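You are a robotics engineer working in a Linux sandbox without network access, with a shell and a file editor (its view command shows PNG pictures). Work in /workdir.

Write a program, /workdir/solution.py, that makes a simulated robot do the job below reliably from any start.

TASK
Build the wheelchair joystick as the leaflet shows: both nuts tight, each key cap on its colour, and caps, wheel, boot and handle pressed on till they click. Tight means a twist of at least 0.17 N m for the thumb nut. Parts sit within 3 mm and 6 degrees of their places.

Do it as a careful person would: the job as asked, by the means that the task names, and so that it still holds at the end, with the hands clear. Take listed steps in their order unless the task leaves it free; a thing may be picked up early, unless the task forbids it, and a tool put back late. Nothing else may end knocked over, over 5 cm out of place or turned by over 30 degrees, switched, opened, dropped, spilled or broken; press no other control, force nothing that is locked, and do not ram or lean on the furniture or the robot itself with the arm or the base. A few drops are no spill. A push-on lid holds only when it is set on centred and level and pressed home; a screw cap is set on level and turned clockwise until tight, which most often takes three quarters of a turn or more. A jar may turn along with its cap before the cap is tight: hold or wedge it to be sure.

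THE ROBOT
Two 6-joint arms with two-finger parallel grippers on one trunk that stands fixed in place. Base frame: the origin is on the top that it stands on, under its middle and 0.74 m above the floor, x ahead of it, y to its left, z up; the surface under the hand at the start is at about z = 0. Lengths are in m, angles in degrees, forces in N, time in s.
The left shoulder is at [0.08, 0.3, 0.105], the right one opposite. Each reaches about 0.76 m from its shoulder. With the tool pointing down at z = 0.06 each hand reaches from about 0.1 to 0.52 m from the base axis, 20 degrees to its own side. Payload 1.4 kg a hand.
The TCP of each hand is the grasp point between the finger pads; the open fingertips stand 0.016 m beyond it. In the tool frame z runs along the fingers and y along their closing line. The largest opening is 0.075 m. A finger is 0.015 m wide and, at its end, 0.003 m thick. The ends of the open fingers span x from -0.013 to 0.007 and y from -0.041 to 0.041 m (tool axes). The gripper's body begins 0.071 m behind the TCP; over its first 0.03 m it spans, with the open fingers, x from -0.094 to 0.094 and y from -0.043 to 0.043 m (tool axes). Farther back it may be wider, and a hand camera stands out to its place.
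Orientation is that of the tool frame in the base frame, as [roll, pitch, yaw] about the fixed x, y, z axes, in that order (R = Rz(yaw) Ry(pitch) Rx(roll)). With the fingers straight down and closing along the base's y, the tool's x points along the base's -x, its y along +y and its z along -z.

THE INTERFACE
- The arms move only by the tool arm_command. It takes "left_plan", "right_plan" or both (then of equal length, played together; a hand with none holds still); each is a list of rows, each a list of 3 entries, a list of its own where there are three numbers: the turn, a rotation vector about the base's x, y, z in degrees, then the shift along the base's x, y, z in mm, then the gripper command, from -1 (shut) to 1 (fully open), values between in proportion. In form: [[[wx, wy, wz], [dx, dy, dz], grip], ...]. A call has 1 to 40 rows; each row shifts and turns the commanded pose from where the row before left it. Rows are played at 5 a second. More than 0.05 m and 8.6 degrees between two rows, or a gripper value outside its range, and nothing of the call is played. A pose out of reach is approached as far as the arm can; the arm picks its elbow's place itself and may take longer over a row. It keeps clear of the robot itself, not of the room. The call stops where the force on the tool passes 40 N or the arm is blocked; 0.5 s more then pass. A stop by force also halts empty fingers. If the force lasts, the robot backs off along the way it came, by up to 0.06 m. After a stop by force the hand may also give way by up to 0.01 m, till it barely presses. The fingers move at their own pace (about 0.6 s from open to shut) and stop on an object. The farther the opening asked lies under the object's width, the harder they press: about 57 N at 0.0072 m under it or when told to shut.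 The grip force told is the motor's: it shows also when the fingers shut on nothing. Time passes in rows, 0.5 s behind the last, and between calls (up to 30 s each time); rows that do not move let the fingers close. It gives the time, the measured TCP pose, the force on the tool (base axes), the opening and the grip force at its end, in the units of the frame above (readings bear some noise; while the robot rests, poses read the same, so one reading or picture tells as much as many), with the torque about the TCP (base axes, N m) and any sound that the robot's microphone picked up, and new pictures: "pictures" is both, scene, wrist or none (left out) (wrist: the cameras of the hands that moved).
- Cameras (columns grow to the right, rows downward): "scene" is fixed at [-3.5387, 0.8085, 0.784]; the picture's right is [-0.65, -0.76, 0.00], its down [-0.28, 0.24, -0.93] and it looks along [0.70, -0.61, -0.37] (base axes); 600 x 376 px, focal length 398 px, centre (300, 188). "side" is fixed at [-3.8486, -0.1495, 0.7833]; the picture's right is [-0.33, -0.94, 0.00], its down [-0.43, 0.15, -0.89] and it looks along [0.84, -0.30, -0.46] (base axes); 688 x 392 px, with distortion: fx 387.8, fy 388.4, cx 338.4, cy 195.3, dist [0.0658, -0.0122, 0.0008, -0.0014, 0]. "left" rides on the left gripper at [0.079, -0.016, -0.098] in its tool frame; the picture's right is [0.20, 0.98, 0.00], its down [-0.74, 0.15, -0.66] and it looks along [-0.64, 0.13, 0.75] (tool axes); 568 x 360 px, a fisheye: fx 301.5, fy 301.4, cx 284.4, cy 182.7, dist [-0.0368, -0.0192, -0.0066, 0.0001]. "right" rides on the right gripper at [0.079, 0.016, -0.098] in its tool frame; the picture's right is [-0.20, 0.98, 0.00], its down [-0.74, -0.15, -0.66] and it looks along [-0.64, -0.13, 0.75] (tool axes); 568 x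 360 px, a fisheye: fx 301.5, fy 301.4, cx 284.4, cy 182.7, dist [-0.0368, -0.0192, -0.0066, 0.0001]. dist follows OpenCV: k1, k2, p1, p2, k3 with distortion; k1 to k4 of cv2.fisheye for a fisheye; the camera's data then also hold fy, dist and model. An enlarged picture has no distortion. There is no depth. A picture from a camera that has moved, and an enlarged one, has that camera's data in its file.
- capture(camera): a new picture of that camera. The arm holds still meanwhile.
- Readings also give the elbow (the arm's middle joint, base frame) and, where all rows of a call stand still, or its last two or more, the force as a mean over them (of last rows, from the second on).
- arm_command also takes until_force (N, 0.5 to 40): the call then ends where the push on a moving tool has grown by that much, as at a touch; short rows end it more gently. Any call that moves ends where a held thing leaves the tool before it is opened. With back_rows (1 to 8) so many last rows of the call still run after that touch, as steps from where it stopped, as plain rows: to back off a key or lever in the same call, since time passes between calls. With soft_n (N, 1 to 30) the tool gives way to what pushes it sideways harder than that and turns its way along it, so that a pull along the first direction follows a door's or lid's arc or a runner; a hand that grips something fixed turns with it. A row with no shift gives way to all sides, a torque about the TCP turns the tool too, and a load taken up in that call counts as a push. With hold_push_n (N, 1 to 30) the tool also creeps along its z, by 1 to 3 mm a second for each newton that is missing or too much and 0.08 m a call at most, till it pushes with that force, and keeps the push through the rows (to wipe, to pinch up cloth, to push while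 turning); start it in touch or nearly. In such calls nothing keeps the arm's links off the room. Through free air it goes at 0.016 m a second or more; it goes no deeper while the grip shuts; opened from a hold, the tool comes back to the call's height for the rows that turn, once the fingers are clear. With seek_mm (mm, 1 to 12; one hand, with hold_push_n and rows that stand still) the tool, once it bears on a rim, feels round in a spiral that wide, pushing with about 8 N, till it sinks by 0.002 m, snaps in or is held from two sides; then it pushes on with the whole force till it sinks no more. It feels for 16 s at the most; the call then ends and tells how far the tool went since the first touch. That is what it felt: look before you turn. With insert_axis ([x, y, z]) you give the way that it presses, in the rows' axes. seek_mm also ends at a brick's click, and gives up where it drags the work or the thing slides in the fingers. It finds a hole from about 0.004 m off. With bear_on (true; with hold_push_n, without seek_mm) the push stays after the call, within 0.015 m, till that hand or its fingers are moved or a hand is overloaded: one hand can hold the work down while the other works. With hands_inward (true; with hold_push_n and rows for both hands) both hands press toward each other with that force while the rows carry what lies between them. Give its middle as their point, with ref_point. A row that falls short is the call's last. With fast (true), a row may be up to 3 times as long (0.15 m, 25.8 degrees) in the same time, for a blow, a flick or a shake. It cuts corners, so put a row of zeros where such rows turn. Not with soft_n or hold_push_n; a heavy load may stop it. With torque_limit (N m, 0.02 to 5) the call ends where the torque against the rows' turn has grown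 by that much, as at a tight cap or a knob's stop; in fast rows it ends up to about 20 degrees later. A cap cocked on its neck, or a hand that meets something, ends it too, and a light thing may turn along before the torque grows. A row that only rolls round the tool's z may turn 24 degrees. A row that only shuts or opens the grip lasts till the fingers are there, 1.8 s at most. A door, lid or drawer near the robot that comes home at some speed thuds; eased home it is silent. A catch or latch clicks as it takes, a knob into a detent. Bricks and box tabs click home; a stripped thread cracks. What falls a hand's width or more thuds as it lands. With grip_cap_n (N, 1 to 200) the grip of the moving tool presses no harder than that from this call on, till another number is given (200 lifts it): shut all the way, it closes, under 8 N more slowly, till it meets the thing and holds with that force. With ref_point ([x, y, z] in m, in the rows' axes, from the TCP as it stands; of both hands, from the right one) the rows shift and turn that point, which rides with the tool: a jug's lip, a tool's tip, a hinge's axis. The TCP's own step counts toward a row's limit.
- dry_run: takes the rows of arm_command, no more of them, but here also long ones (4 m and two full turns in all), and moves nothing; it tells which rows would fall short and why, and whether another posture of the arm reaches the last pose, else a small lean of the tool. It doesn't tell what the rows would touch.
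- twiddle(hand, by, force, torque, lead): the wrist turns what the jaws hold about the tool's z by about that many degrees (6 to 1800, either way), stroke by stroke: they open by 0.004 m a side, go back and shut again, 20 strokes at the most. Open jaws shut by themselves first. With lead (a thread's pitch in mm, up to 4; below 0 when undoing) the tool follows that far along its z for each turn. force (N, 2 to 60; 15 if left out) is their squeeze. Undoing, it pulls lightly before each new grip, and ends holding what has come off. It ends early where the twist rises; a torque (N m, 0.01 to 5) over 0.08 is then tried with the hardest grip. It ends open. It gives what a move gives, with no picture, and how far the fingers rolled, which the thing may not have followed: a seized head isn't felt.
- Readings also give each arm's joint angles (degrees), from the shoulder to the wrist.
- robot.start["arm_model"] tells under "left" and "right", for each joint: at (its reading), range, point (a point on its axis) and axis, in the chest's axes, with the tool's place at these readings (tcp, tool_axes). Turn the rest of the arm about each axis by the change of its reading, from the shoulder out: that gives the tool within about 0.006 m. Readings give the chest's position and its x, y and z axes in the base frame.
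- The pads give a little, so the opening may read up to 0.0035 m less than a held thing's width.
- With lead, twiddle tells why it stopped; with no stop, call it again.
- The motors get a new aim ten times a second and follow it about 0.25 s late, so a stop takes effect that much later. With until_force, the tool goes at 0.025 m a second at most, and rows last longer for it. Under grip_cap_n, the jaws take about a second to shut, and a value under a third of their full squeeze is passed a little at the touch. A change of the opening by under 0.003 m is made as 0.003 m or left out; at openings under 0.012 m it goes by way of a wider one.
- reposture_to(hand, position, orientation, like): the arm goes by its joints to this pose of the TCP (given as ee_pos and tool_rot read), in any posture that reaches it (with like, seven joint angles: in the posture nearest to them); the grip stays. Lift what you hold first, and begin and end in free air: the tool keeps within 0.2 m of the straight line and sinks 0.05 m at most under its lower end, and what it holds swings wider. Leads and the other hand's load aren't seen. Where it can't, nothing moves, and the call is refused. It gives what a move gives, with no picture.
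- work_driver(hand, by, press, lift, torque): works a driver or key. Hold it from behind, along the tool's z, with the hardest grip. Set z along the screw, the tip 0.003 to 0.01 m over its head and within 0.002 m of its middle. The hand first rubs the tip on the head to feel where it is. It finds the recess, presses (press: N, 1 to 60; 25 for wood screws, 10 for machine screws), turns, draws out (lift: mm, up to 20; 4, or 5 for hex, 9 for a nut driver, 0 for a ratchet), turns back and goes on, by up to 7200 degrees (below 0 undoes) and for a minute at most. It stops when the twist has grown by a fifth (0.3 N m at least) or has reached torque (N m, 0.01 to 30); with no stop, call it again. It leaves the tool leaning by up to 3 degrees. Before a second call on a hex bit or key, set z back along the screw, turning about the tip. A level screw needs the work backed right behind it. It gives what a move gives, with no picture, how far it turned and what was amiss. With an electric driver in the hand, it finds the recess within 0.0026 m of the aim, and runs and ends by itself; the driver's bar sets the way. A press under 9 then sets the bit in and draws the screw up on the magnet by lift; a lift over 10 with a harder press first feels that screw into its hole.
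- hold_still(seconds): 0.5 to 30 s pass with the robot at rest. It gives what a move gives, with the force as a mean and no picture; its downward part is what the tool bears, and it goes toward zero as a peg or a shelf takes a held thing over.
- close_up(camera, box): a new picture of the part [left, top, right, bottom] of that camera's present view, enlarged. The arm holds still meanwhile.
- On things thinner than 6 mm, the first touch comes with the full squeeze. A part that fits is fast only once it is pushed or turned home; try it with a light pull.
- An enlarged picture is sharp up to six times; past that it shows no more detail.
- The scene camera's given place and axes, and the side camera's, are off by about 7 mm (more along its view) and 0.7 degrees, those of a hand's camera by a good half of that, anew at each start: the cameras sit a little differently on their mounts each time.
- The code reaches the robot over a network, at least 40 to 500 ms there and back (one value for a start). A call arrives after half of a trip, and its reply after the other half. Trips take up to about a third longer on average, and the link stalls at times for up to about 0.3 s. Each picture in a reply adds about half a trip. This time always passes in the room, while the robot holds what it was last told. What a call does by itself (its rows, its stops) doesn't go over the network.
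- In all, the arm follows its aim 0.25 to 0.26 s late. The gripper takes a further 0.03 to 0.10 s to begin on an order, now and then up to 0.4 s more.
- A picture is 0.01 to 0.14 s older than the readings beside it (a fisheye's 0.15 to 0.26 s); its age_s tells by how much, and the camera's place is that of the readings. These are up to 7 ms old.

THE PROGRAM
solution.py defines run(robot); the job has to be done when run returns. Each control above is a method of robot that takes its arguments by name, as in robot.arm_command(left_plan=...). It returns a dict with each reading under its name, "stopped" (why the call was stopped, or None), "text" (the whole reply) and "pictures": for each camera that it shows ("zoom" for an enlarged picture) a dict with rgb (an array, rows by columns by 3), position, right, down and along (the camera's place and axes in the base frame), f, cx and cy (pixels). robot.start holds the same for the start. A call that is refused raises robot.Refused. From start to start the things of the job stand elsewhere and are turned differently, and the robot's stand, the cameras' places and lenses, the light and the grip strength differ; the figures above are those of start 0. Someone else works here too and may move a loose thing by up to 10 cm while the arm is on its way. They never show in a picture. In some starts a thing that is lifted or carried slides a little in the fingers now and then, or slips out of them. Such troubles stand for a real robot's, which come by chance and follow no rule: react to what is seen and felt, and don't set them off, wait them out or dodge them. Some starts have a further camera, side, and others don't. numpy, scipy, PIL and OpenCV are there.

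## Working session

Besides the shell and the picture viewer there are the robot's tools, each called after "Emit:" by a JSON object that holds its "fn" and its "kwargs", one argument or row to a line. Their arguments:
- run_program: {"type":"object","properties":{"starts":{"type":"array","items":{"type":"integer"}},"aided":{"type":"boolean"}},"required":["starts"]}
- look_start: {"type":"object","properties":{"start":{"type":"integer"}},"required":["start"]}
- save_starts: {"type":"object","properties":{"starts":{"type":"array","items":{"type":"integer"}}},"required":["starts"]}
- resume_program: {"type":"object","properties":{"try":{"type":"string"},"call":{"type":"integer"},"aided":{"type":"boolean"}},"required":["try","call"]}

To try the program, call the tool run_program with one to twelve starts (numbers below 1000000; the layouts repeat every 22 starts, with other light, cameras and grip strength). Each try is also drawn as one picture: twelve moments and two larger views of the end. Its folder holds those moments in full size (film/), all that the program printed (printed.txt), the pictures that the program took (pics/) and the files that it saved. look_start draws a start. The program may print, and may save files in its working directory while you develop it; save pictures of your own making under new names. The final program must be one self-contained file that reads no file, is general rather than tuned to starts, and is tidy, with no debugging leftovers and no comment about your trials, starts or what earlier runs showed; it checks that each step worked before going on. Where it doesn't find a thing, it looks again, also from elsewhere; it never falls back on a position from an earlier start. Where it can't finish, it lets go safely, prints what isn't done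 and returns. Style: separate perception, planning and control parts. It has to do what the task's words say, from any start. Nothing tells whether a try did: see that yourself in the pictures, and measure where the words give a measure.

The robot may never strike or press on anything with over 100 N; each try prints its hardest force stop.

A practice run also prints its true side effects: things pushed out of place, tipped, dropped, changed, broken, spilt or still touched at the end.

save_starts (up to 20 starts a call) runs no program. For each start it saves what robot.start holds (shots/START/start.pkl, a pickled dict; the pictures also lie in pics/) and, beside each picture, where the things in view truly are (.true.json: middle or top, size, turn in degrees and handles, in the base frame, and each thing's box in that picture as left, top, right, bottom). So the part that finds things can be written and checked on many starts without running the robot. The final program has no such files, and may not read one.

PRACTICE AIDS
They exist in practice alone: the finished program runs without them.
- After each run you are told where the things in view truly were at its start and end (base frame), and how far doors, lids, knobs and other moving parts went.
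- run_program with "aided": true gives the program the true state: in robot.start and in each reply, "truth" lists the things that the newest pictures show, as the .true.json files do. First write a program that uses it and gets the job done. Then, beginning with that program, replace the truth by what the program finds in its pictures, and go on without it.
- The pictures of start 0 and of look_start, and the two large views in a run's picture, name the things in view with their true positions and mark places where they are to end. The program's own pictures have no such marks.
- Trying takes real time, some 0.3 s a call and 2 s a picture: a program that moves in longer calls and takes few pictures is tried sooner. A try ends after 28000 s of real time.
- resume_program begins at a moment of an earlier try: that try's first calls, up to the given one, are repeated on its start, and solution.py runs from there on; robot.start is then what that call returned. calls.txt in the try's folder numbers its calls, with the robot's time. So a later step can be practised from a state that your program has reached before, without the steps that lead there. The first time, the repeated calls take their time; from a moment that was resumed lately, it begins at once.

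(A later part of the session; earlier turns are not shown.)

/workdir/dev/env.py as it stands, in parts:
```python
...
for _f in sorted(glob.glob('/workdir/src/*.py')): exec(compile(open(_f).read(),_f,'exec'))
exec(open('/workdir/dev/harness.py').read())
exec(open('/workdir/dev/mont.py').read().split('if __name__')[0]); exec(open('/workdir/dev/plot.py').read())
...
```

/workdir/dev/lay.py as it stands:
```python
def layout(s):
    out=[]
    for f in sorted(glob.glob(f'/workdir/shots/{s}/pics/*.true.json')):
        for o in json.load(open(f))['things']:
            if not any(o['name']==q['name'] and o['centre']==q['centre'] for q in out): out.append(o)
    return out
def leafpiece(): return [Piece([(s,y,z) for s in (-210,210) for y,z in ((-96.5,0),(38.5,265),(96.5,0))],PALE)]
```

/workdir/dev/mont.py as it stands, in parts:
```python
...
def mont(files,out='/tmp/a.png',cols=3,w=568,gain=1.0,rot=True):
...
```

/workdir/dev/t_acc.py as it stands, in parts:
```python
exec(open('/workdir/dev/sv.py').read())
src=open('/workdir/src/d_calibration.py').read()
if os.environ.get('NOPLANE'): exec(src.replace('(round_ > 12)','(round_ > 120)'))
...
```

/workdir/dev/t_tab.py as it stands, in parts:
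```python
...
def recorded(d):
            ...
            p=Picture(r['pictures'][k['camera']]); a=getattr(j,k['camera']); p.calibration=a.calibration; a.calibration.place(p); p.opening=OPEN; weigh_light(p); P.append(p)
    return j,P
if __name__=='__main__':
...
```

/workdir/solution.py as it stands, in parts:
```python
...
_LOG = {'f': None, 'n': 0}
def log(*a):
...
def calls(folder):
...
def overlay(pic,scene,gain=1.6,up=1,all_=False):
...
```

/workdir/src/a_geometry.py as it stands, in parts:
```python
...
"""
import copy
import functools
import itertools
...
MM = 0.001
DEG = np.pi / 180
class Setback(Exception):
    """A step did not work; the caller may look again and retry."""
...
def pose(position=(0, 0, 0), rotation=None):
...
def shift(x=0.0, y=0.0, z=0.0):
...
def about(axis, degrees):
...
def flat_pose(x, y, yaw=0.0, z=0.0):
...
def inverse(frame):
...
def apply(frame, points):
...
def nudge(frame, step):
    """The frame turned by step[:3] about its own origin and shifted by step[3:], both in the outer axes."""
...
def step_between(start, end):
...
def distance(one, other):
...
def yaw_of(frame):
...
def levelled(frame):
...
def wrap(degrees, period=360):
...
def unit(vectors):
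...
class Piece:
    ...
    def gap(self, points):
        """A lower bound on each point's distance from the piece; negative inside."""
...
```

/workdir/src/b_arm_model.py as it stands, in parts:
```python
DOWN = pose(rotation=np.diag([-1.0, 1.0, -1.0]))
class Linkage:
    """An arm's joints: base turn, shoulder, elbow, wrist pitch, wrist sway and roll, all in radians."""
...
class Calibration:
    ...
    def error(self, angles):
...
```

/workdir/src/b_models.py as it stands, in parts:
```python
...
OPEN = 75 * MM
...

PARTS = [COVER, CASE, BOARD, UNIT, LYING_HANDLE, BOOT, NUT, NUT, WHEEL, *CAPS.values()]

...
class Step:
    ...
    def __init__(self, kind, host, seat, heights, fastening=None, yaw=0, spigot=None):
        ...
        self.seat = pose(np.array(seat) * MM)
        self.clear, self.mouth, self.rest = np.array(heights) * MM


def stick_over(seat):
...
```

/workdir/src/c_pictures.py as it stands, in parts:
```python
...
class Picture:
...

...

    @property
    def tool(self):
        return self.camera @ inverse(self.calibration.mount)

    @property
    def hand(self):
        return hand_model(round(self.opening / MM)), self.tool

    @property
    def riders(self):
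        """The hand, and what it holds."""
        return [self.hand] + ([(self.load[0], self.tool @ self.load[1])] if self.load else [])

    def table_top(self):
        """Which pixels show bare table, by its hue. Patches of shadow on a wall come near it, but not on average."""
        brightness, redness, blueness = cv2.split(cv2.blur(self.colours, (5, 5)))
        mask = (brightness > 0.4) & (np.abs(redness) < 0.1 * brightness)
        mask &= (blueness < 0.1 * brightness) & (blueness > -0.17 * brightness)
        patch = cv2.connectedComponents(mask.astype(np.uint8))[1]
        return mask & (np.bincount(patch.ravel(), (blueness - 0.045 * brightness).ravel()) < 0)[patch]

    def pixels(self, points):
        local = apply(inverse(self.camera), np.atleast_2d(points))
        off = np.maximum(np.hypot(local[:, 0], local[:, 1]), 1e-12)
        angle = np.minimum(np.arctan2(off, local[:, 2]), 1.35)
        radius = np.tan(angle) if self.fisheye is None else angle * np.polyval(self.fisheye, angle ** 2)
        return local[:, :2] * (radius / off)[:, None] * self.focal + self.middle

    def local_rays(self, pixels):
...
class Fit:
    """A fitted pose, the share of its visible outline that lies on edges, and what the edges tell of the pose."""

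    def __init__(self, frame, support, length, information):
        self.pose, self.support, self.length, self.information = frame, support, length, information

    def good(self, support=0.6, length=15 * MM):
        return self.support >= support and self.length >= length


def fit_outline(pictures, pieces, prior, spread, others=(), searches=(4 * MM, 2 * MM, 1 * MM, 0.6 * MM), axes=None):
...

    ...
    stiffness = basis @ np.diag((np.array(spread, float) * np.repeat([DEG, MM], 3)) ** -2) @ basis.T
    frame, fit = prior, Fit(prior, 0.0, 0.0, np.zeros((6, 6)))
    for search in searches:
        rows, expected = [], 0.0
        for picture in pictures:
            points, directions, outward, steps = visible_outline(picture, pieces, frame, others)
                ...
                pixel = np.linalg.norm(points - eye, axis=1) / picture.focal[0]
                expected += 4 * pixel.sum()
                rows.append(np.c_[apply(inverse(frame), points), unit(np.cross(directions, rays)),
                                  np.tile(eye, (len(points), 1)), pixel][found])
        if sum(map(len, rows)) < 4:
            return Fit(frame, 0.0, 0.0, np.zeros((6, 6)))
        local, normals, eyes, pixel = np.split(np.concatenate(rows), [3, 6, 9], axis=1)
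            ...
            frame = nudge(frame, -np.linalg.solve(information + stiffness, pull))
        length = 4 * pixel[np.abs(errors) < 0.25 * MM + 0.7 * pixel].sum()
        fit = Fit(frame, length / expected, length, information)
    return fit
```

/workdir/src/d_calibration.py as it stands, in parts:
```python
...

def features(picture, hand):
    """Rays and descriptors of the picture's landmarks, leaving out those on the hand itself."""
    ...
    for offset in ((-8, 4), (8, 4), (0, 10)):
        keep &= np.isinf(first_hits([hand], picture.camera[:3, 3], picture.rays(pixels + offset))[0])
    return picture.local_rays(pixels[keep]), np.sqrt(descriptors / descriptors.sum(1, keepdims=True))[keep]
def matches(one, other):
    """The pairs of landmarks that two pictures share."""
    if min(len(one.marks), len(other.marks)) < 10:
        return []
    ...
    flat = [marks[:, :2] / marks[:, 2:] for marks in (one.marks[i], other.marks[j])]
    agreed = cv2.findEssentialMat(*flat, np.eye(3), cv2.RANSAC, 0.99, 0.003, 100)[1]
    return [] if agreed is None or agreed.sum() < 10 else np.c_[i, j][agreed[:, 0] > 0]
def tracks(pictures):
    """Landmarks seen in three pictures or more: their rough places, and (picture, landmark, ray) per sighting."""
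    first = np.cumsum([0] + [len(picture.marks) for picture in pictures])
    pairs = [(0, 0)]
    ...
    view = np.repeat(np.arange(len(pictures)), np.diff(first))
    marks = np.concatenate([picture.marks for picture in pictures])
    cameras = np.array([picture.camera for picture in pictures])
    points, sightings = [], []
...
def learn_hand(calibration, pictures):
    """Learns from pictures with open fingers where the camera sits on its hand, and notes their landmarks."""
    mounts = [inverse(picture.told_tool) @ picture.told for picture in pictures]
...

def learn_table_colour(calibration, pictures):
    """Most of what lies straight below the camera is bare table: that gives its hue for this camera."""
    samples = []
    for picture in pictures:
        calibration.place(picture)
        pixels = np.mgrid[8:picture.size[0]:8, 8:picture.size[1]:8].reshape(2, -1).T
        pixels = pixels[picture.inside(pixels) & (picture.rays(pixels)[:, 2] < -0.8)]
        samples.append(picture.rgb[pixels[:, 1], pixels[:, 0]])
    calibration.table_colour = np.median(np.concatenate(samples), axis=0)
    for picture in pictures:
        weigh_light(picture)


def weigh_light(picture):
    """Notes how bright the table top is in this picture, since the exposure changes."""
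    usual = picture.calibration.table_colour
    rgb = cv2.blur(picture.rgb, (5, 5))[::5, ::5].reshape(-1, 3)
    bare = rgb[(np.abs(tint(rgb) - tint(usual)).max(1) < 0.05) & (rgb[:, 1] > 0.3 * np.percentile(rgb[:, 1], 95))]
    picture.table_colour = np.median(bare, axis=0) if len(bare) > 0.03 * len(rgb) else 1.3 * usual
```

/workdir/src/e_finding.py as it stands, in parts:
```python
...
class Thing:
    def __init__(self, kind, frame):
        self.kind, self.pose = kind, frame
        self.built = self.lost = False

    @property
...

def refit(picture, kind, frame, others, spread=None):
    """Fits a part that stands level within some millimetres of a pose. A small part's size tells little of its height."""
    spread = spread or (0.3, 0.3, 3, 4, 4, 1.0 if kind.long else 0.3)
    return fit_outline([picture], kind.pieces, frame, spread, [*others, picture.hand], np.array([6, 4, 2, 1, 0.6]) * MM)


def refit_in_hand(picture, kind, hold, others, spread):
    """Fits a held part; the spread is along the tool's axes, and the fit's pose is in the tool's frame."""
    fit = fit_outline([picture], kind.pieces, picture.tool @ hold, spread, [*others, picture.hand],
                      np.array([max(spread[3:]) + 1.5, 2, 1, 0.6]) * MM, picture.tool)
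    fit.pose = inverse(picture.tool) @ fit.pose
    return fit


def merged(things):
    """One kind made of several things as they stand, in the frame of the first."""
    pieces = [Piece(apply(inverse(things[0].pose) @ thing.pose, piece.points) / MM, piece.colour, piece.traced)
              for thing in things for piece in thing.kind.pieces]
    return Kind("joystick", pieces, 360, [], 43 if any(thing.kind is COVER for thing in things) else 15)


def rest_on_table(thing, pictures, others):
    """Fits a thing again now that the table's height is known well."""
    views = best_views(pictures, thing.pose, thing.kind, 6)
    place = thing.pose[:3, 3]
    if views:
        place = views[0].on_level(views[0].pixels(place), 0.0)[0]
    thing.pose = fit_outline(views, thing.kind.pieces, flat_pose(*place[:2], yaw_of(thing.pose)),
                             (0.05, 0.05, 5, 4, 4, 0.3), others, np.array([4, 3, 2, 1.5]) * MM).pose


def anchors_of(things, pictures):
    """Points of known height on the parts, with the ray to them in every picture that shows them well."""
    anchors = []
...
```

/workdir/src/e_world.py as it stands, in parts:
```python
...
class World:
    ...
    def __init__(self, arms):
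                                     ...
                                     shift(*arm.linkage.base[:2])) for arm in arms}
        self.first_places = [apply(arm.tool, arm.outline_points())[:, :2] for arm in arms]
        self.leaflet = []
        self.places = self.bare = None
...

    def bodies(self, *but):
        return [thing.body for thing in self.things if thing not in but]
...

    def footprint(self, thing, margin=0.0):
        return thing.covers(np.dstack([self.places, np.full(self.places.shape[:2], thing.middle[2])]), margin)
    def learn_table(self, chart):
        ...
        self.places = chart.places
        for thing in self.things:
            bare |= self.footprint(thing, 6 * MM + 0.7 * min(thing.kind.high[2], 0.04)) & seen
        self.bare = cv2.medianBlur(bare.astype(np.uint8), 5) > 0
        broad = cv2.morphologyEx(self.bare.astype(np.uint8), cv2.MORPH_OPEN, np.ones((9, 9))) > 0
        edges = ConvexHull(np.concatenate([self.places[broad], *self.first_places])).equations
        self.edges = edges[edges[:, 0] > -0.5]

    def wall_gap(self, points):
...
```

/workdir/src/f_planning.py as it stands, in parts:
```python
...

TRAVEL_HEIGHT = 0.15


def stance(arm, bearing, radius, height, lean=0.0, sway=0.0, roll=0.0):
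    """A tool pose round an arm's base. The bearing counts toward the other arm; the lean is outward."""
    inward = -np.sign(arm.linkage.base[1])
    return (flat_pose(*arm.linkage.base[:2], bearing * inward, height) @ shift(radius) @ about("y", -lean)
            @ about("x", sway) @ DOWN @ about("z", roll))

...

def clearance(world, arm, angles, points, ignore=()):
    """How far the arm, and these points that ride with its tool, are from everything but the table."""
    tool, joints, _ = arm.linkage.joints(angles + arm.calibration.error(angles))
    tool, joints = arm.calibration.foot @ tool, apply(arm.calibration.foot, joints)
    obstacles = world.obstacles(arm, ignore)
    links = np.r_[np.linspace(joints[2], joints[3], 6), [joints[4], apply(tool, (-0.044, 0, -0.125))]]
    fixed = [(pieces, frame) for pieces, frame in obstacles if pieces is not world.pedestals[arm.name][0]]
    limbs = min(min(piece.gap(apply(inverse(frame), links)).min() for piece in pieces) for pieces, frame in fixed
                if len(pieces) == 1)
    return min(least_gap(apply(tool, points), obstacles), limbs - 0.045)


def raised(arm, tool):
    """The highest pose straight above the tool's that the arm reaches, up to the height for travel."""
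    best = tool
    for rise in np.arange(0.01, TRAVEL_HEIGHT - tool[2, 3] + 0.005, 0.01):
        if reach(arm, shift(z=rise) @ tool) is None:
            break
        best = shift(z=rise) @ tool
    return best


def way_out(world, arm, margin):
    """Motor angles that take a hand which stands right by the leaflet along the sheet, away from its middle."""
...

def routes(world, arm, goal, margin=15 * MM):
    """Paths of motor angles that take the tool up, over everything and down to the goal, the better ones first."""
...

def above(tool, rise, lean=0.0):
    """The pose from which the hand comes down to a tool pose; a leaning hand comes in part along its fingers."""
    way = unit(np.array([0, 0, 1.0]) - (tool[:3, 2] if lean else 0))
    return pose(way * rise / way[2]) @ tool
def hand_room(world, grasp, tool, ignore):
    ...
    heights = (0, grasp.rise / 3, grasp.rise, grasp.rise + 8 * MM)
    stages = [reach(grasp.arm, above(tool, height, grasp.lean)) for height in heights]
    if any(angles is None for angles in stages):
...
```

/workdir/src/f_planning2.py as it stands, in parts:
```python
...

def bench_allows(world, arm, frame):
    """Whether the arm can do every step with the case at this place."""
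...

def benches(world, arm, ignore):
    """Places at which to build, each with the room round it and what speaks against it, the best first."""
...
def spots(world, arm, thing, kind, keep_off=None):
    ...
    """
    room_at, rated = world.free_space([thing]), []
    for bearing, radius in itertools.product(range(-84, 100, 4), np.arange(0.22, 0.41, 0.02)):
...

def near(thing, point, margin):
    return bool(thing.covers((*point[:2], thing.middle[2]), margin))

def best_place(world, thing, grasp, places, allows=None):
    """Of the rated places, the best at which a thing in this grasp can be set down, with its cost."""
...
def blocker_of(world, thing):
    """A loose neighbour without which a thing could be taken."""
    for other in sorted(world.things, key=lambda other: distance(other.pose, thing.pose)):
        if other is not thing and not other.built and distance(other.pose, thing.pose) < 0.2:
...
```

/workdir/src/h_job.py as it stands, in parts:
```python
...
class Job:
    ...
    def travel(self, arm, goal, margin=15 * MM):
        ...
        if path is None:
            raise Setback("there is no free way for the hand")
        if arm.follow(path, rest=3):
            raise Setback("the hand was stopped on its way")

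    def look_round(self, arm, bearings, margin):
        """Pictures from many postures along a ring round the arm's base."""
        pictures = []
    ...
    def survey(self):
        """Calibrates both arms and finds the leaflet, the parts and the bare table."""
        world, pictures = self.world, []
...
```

View /tmp/a.png

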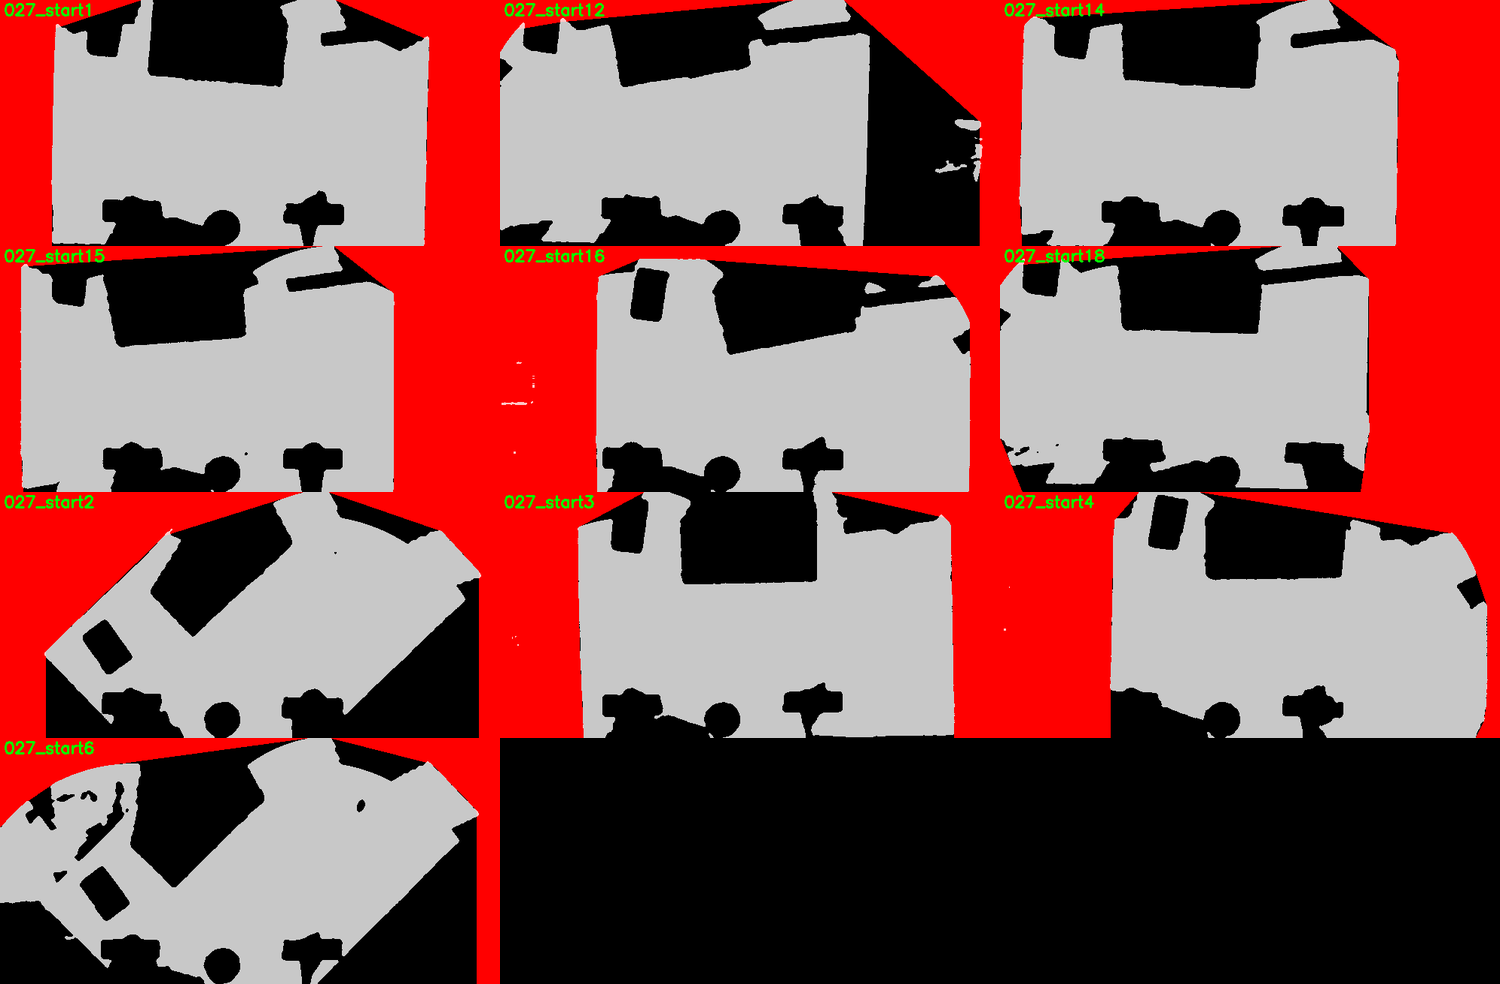

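```bash
cd /workdir && cat > /tmp/t1.py <<'EOF'
__name__='x'; exec(open('/workdir/dev/t_tab.py').read())
j,P=recorded('runs/027_start6'); ims=[]
print(j.left.calibration.table_colour, tint(j.left.calibration.table_colour))
for p in [p for p in P if p.calibration is j.left.calibration][:6]:
    m=p.table_top(); print(p.table_colour, tint(p.table_colour), m.mean()); im=p.rgb.copy(); ims.append(im); im=im.copy(); im[m,1]=255; ims.append(im)
mont(ims,cols=4,w=400,rot=False)
for d in sorted(glob.glob('runs/027_*')):
    j,P=recorded(d)
    for a in j.arms: print(d,a.name,np.array([tint(p.table_colour)[1]-tint(a.calibration.table_colour)[1] for p in P if p.calibration is a.calibration])*100)
EOF
python3 /tmp/t1.py | sed 's/  */ /g'
```

```text
[122. 110. 93.] [ 0.1 -0.16]
[106. 94. 78.] [ 0.12 -0.18] 0.32101917057902973
[115. 101. 88.] [ 0.13 -0.13] 0.625929186228482
[112. 99. 83.] [ 0.12 -0.17] 0.2574237089201878
[106. 93. 78.] [ 0.13 -0.17] 0.3821742957746479
[129. 114. 93.] [ 0.12 -0.2 ] 0.2448601330203443
[152. 136. 111.] [ 0.11 -0.2 ] 0.45310543818466353
runs/027_start1 right [ 0. -0.39 -1.13 -0.55 -1.31 -1. -0.55 -1.11 -1.67 -0.69 -0.55 -0.55 -0.33 -0.43 0.76 0.35 0.21]
runs/027_start1 left [-1.08 -0.73 0.04 -0.02 -0.24 -0.9 0.22 -0.17 -0.62 -0.68 -0.37]
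runs/027_start12 right [-0.56 -0.99 -0.83 -1.57 -1.27 -1.22 -0.56 -1.17 -0.76 -0.43 -0.68 -1.03 0.01 -0.79 -0.24]
runs/027_start12 left [-0.32 -0.41 0.87 0.37 -0.85 0. 0.07 -1.09 -0.11 -0.51 -0.73]
runs/027_start14 right [-0.02 -0.07 -0.18 0.11 -0.84 -0.08 0.13 -0.25 1.24 0.69 0.11 0.55 -0.14 0.57 1.68 1.06 0.84]
runs/027_start14 left [-1.08 -0.45 0.05 0.1 -1.14 -0.09 -1.18 -1.18 -0.68 0.18 -0.77]
runs/027_start15 right [-0.84 -0.5 -0.5 -0.33 -0.5 -0.95 -0.65 -0.33 0.29 -0.33 -0.79 -0.17 -0.64 0.6 1.01 0.81 1.32]
runs/027_start15 left [ 0.37 -0.36 0.25 0. 0.01 -0.36 -0.24 -1.04 -0.49 -0.36 -0.9 ]
runs/027_start16 right [-0.66 -0.07 -0.6 -0.4 -1.28 -1.65 0.33 -0.44 0.25 0.18 0.32 -0.18 -0.28 -0.48 0.32 0.05 0.79]
runs/027_start16 left [-0.43 -0.35 0.71 -0.28 -0.26 0.26 -0.35 -0.77 -0.77 -0.16 0.26]
runs/027_start18 right [-2.3 -1.48 -1.39 -0.96 -1.9 -0.47 -1.06 -1.48 -1.61 -0.97 -0.53 0.6 -0.23 -0.7 ]
runs/027_start18 left [-1.3 -1.63 -0.26 0.08 -0.51 -0.26 0.38 0.15 0.53 -0.26 -0.09]
runs/027_start2 right [ 0.91 0.8 -0.42 0.15 0.02 0.62 0.02 0.57 -0.82 0.25 -0.21 -0.19 -0.09 -0.58 0.37 0.36 1.11]
runs/027_start2 left [-2.65 -2.14 -1.23 -3.19 -2.43 -2.67 -1.75 -1.82 -1.75 -1.53 -0.61]
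runs/027_start3 right [-0.31 -1.3 -0.7 -0.58 -1.18 -1.68 -0.54 -1.07 -0.19 -0.51 -1.01 0.03 0.03 0.06 1.14 0.22 -0.1 ]
runs/027_start3 left [-0.92 -0.96 -0.39 -0.66 -0.67 -0.67 -0.53 -0.66 -0.39 -1.06 -0.52]
runs/027_start4 right [-1.48 -0.72 -0.08 -0.1 -0.28 -0.69 -0.11 -0.24 -0.49 -0.14 -0.41 -0.97 0.37 1.25 2.05 1.18 2.35]
runs/027_start4 left [-1.68 -3.04 -1.07 -1.52 -2.48 -2.34 -2.12 -2.41 -1.52 -2.15 -2.01]
runs/027_start6 right [ 2.62 0.93 0.6 0.77 -0.35 0.47 -0.26 -0.3 0.75 1.09 0.6 0.93 1.27 0.74 0.19 0.76 0.15]
runs/027_start6 left [-1.68 2.93 -0.73 -0.65 -3.45 -3.52 0.11 -2.7 -3.66 -1.81]
```

View /tmp/a.png

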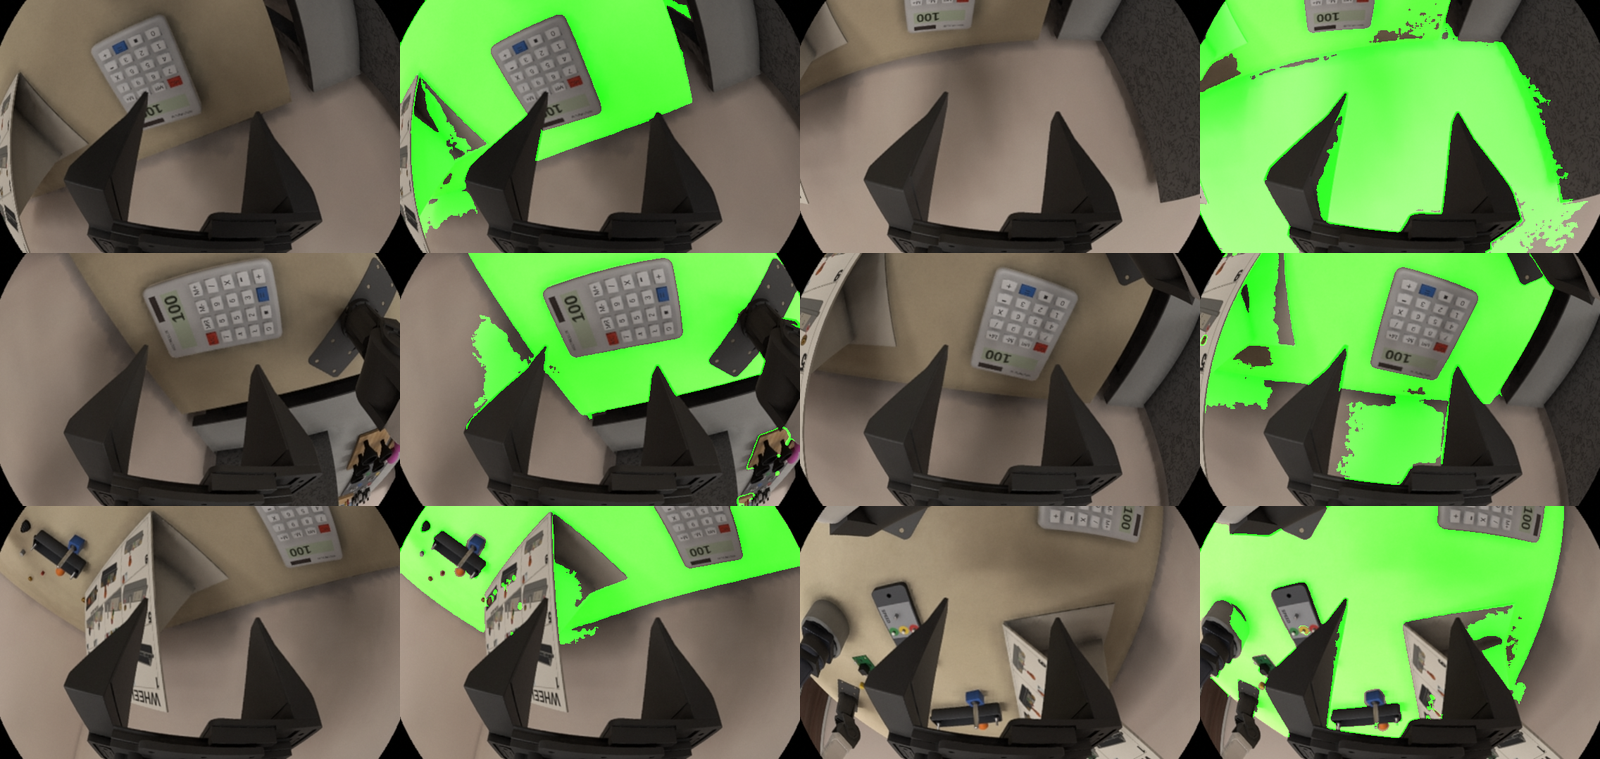

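```bash
cd /workdir && cat > dev/ed.py <<'EOF'
def sub(f,a,b,n=1):
    f='/workdir/src/'+f if not f.startswith(('/','src','dev')) else f
    s=open(f).read(); assert a in s,(f,a); assert n!=1 or s.count(a)==1,('ambiguous',f,a); open(f,'w').write(s.replace(a,b))
def between(f,a,b,new):
    f='/workdir/src/'+f; s=open(f).read(); i=s.index(a); j=s.index(b,i+1) if b else len(s); open(f,'w').write(s[:i]+new+s[j:])
EOF
python3 - <<'EOF'
exec(open('/workdir/dev/ed.py').read())
between('d_calibration.py','def learn_table_colour',None,'''def learn_table_colour(calibration, pictures):
    """Most of what lies straight below the camera is bare table, and the rest is bluer: that gives its hue."""
    samples = []
    for picture in pictures:
        calibration.place(picture)
        pixels = np.mgrid[8:picture.size[0]:8, 8:picture.size[1]:8].reshape(2, -1).T
        pixels = pixels[picture.inside(pixels) & (picture.rays(pixels)[:, 2] < -0.8)]
        samples.append(cv2.blur(picture.rgb.astype(np.float32), (5, 5))[pixels[:, 1], pixels[:, 0]])
    samples = np.concatenate(samples)
    samples = samples[samples[:, 1] > 0.6 * np.median(samples[:, 1])]
    hue = np.array([np.median(tint(samples)[:, 0]), np.percentile(tint(samples)[:, 1], 25)])
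    for _ in range(5):
        bare = samples[np.abs(tint(samples) - hue).max(1) < 0.04]
        hue = tint(bare).mean(0)
    calibration.table_colour = bare.mean(0)
    for picture in pictures:
        weigh_light(picture)


def weigh_light(picture):
    """Notes how bright the table top is in this picture, since the exposure changes."""
    usual = picture.calibration.table_colour
    rgb = cv2.blur(picture.rgb, (5, 5))[::5, ::5].reshape(-1, 3)
    bare = rgb[(np.abs(tint(rgb) - tint(usual)).max(1) < 0.05) & (rgb[:, 1] > 0.3 * np.percentile(rgb[:, 1], 95))]
    picture.table_colour = usual * (np.median(bare[:, 1]) / usual[1] if len(bare) > 0.03 * len(rgb) else 1.3)


''')
sub('c_pictures.py','(blueness < 0.1 * brightness) & (blueness > -0.17 * brightness)','(blueness < 0.07 * brightness) & (blueness > -0.15 * brightness)')
sub('c_pictures.py','(blueness - 0.045 * brightness)','(blueness - 0.035 * brightness)')
sub('e_world.py','''        broad = cv2.morphologyEx(self.bare.astype(np.uint8), cv2.MORPH_OPEN, np.ones((9, 9))) > 0
        edges = ConvexHull(np.concatenate([self.places[broad], *self.first_places])).equations
''','''        patch = cv2.connectedComponents(cv2.morphologyEx(self.bare.astype(np.uint8), cv2.MORPH_OPEN, np.ones((9, 9))))[1]
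        top = patch == 1 + np.bincount(patch.ravel())[1:].argmax()
        edges = ConvexHull(np.concatenate([self.places[top], *self.first_places])).equations
''')
sub('dev/t_tab.py','''    return j,P''','''    for a in j.arms: learn_table_colour(a.calibration,[p for p in P if p.calibration is a.calibration])
    return j,P''')
EOF
python3 dev/t_tab.py | grep -v runs/
```

```text
   candidate speed wheel [ 397.5 -120.     0. ] 0.782 0.821 359.829 0.805
   candidate speed wheel [ 407.5 -122.5    0. ] 0.798 0.955 426.367 -0.789
   candidate speed wheel [ 262.5 -237.5    0. ] 0.916 0.976 441.809 0.298
   candidate speed wheel [ 67.5 -80.    0. ] 0.658 0.981 433.047 0.187
   candidate speed wheel [ 247.5 -417.5    0. ] 0.890 0.908 395.599 -0.331
   candidate speed wheel [357.5  10.    0. ] 0.820 0.786 381.704 0.547
   candidate speed wheel [ 292.5 -345.     0. ] 0.911 0.729 309.592 1.758
   candidate speed wheel [ 350.  -127.5    0. ] 0.860 0.937 411.935 0.075
   candidate speed wheel [ 410.  -392.5    0. ] 0.725 0.989 418.168 -0.092
   candidate speed wheel [ 362.5 -365.     0. ] 0.749 0.991 467.267 0.101
```

View /tmp/a.png

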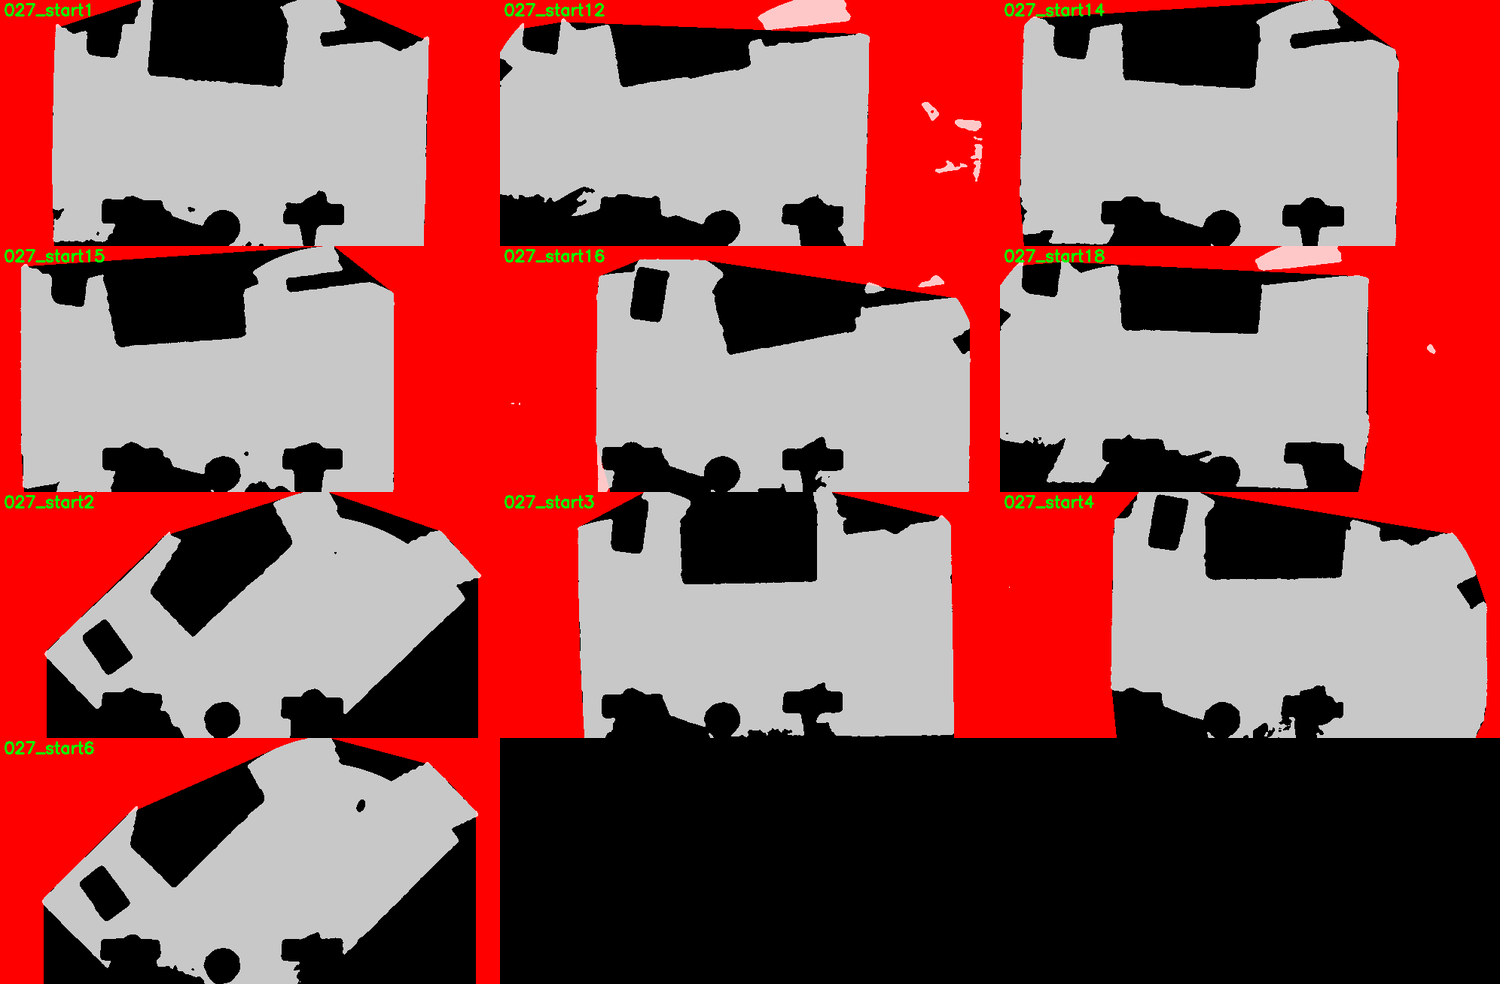

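```bash
cd /workdir && python3 - <<'EOF'
exec(open('/workdir/dev/ed.py').read())
# ---- world
sub('e_world.py','''        self.first_places = [apply(arm.tool, arm.outline_points())[:, :2] for arm in arms]
''','')
sub('e_world.py','''        self.bare = cv2.medianBlur(bare.astype(np.uint8), 5) > 0
        patch = cv2.connectedComponents(cv2.morphologyEx(self.bare.astype(np.uint8), cv2.MORPH_OPEN, np.ones((9, 9))))[1]
        top = patch == 1 + np.bincount(patch.ravel())[1:].argmax()
        edges = ConvexHull(np.concatenate([self.places[top], *self.first_places])).equations
''','''        broad = cv2.morphologyEx(cv2.medianBlur(bare.astype(np.uint8), 5), cv2.MORPH_OPEN, np.ones((9, 9)))
        patch = cv2.connectedComponents(broad)[1]
        self.bare = patch == 1 + np.bincount(patch.ravel())[1:].argmax()
        edges = ConvexHull(self.places[self.bare]).equations
''')
between('e_world.py','    def bodies(self','    def footprint','''    @property
    def built(self):
        return sorted((thing for thing in self.things if thing.built), key=lambda thing: thing.kind is not CASE)

    @property
    def loose(self):
        return [thing for thing in self.things if not thing.built and not thing.lost]

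    def bodies(self, *but):
        return [thing.body for thing in self.built + self.loose if thing not in but]

    def part(self, kind):
        return next(thing for thing in self.things if thing.kind.upright is kind)

    def group(self, thing):
        """What moves along with a thing."""
        return self.built if thing.built else [thing]

    def move(self, thing, frame):
        change = frame @ inverse(thing.pose)
        for moved in self.group(thing):
            moved.pose = change @ moved.pose

    def obstacles(self, arm, ignore=()):
        others = [(hand_model(round(OPEN / MM)), other.tool) for other in self.arms if other is not arm]
        return self.fixtures + others + self.bodies(*(self.group(arm.held) if arm.held else ()), *ignore)

''')
sub('e_world.py','''        for thing in self.things:
            bare |=''','''        for thing in self.built + self.loose:
            bare |=''')
sub('e_world.py','''        for thing in self.things:
            if thing not in ignore:''','''        for thing in self.built + self.loose:
            if thing not in ignore:''')
# ---- fits
sub('c_pictures.py','''    """A fitted pose, the share of its visible outline that lies on edges, and what the edges tell of the pose."""

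    def __init__(self, frame, support, length, information):
        self.pose, self.support, self.length, self.information = frame, support, length, information

    def good(self, support=0.6, length=15 * MM):
        return self.support >= support and self.length >= length
''','''    """A fitted pose, and how much of its visible outline lies on edges.

    support is that share for the whole outline, and weakest for those stretches that face the worst supported way.
    """

    def __init__(self, frame, length=0.0, support=0.0, weakest=0.0):
        self.pose, self.length, self.support, self.weakest = frame, length, support, weakest

    def good(self, support=0.5, length=15 * MM):
        return self.support >= support and self.length >= length and self.weakest >= support / 2
''')
sub('c_pictures.py','''    frame, fit = prior, Fit(prior, 0.0, 0.0, np.zeros((6, 6)))
    for search in searches:
        rows, expected = [], 0.0
''','''    frame, fit = prior, Fit(prior)
    ways = np.array([(np.cos(angle), np.sin(angle), 0) for angle in np.arange(0, np.pi, np.pi / 12)])
    for search in searches:
        rows, expected, facing = [], 0.0, np.full(len(ways), 1e-9)
''')
sub('c_pictures.py','''                expected += 4 * pixel.sum()
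''','''                expected += pixel.sum()
                facing += pixel @ (outward @ ways.T) ** 2
''')
sub('c_pictures.py','return Fit(frame, 0.0, 0.0, np.zeros((6, 6)))','return Fit(frame)')
sub('c_pictures.py','''        length = 4 * pixel[np.abs(errors) < 0.25 * MM + 0.7 * pixel].sum()
        fit = Fit(frame, length / expected, length, information)
''','''        met = pixel * (np.abs(errors) < 0.25 * MM + 0.7 * pixel)
        fit = Fit(frame, 4 * met.sum(), met.sum() / expected, np.min(met @ (normals @ ways.T) ** 2 / facing))
''')
between('e_finding.py','def refit(','def merged','''def refit(picture, kind, frame, others, spread=None):
    """Fits a part that stands level within some millimetres of a pose. Only a long part shows its height well."""
    spread = spread or (0.3, 0.3, 3, 4, 4, 1.0 if kind.long else 0.3)
    searches = np.array([6, 4, 2, 1, 0.6][0 if spread[3] > 2 else 2:]) * MM
    return fit_outline([picture], kind.pieces, levelled(frame), spread, others + picture.riders, searches)


def refit_in_hand(picture, kind, hold, others):
    """A held part's pose in the tool's frame: close to where it was, unless it has clearly slid between the pads."""
    def fitted(start, spread, searches):
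        fit = fit_outline([picture], kind.pieces, picture.tool @ start, spread, others + [picture.hand],
                          np.array(searches) * MM, picture.tool)
        fit.pose = inverse(picture.tool) @ fit.pose
        return fit

    firm = fitted(hold, (0.2, 0.4, 0.4, 0.8, 0.3, 0.8 if kind.long else 0.3), (2, 1, 0.6))
    starts = [shift(x * MM, 0, z * MM) @ about("y", pitch) @ hold
              for x, z, pitch in ((0, 0, 0), (-4, 0, 0), (4, 0, 0), (0, 5, 0), (0, 0, -8), (0, 0, 8))]
    slid = max((fitted(start, (0.2, 5, 0.4, 4, 0.3, 4), (5, 3, 2, 1, 0.6)) for start in starts),
               key=lambda fit: fit.support)
    log("   in hand", kind.name, "firm", step_between(hold, firm.pose) / U, firm.support, "slid", step_between(hold, slid.pose) / U, slid.support)  # DEBUG
    return slid if slid.support > firm.support + 0.15 else firm


def find_spigot(picture, pieces, seat, others):
    """The seat's pose as the pin on it shows it."""
    fit = fit_outline([picture], pieces, seat, (0.01, 0.01, 0.01, 1.2, 1.2, 0.1), others + picture.riders,
                      np.array([2.5, 1.5, 1, 0.6]) * MM)
    log("   spigot", step_between(seat, fit.pose)[3:] / MM, fit.support, fit.weakest, fit.length / MM); show(picture, pieces, fit)  # DEBUG
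    return fit.pose if fit.good(0.5, 8 * MM) else seat


''')
sub('e_finding.py','''    def __init__(self, kind, frame):
        self.kind, self.pose = kind, frame
        self.built = self.lost = False
''','''    """A part on the table. It is built once it is in its seat, and lost while its place is not known."""

    def __init__(self, kind, frame):
        self.kind, self.pose = kind, frame
        self.built, self.lost = kind is CASE, False
''')
sub('d_calibration.py','''    """Learns from pictures with open fingers where the camera sits on its hand, and notes their landmarks."""''','''    """Learns from pictures with open fingers where the camera sits on its hand."""''')
sub('d_calibration.py','''        calibration.place(picture)
        picture.marks, picture.descriptors = features(picture, (hand, picture.tool))
''','''        calibration.place(picture)
''')
sub('d_calibration.py','''def features(picture, hand):''','''@functools.lru_cache(maxsize=64)
def features(picture):''')
sub('d_calibration.py','first_hits([hand], picture.camera','first_hits(picture.riders, picture.camera')
between('d_calibration.py','    if min(len(one.marks)','    agreed =','''    (marks, descriptors), (other_marks, other_descriptors) = features(one), features(other)
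    if min(len(marks), len(other_marks)) < 10:
        return []
    likeness = descriptors @ other_descriptors.T
    second, best = np.partition(likeness, -2, axis=1)[:, -2:].T
    i = np.flatnonzero(1 - best < 0.56 * (1 - second))
    j = likeness.argmax(1)[i]
    planes = unit(np.cross(other.camera[:3, 3] - one.camera[:3, 3], marks[i] @ one.camera[:3, :3].T))
    likely = np.abs(np.sum(planes * (other_marks[j] @ other.camera[:3, :3].T), axis=1)) < 0.15
    i, j = i[likely], j[likely]
    if len(i) < 10:
        return []
    flat = [rays[:, :2] / rays[:, 2:] for rays in (marks[i], other_marks[j])]
''')
sub('d_calibration.py','''    first = np.cumsum([0] + [len(picture.marks) for picture in pictures])''','''    marks = [features(picture)[0] for picture in pictures]
    first, marks = np.cumsum([0, *map(len, marks)]), np.concatenate(marks)''')
sub('d_calibration.py','''    marks = np.concatenate([picture.marks for picture in pictures])
''','')
# ---- planning
sub('f_planning.py','''TRAVEL_HEIGHT = 0.15
''','''TRAVEL_HEIGHT = 0.15
CARRY_HEIGHTS = (0.05, 0.08, 0.11)
LIMB_RADIUS = 0.045
''')
sub('f_planning.py','''    """A tool pose round an arm's base. The bearing counts toward the other arm; the lean is outward."""''','''    """A tool pose round an arm's base. The bearing counts toward the other arm, the roll away from it."""''')
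sub('f_planning.py','''@ about("x", sway) @ DOWN @ about("z", roll))''','''@ about("x", sway) @ DOWN @ about("z", roll * inward))''')
between('f_planning.py','def clearance','def way_out','''def clearance(world, arm, angles, points, ignore=()):
    """How far the arm, and these points that ride with its tool, are from everything but the table."""
    tool, joints, axes = arm.linkage.joints(angles + arm.calibration.error(angles))
    tool, joints = arm.calibration.foot @ tool, apply(arm.calibration.foot, joints)
    obstacles, points = world.obstacles(arm, ignore), apply(tool, points)
    links = np.r_[np.linspace(joints[2], joints[3], 6),
                  [joints[4], joints[4] + 0.06 * axes[4], apply(tool, (-0.044, 0, -0.125))]]
    limbs = [piece.gap(apply(inverse(frame), links)).min() for (piece,), frame in world.fixtures
             if piece is not world.pedestals[arm.name][0][0]] + [world.wall_gap(links[3:])]
    return min(least_gap(points, obstacles), world.wall_gap(points), min(limbs) - LIMB_RADIUS)


def raised(arm, tool, height=TRAVEL_HEIGHT):
    """The highest pose straight above the tool's that the arm reaches, up to a height."""
    best = tool
    for rise in np.arange(0.01, height - tool[2, 3] + 0.005, 0.01):
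        if reach(arm, shift(z=rise) @ tool) is None:
            break
        best = shift(z=rise) @ tool
    return best


''')
between('f_planning.py','def routes','HOVER =','''def ways_over(arm, goal, height):
    """Paths of motor angles up to a height, across and down to a goal, each with the part that goes across."""
    top, over = raised(arm, arm.aimed, height), raised(arm, goal, height)
    up, down = straight(arm, arm.aimed, top) or [arm.aim_angles], straight(arm, over, goal)
    first, last = up[-1], reach(arm, over, 0.5)
    if down is None or last is None:
        return
    ways = [[first, last]]
    for swing, hub in itertools.product((0, 25, -25), ((0.22, 0.15, 5), (0.16, 0.21, 22))):
        folded = arm.linkage.angles(stance(arm, 0, *hub))[1:5]
        ways.append([first, *(np.r_[end[0] + swing * DEG, folded, end[5]] for end in (first, last)), last])
    for way in ways if height == TRAVEL_HEIGHT else ways[:1]:
        across = [angles for a, b in zip(way, way[1:])
                  for angles in np.linspace(a, b, 2 + int(np.abs(b - a).max() / (4 * DEG)))]
        yield up + across + down, across


def routes(world, arm, goal, margin):
    """Paths of motor angles that take the tool to a goal, the better ones first. A load is carried low if it can be."""
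    points, tight = arm.outline_points(), []
    low = CARRY_HEIGHTS if arm.held and not any(thing.lost for thing in world.things) else ()
    for height in (*low, TRAVEL_HEIGHT):
        for path, across in ways_over(arm, goal, height):
            gaps = [min(clearance(world, arm, angles, points),
                        apply(arm.calibration.true_tool(angles), points)[:, 2].min() - 10 * MM) for angles in across]
            if min(gaps) >= margin:
                yield path
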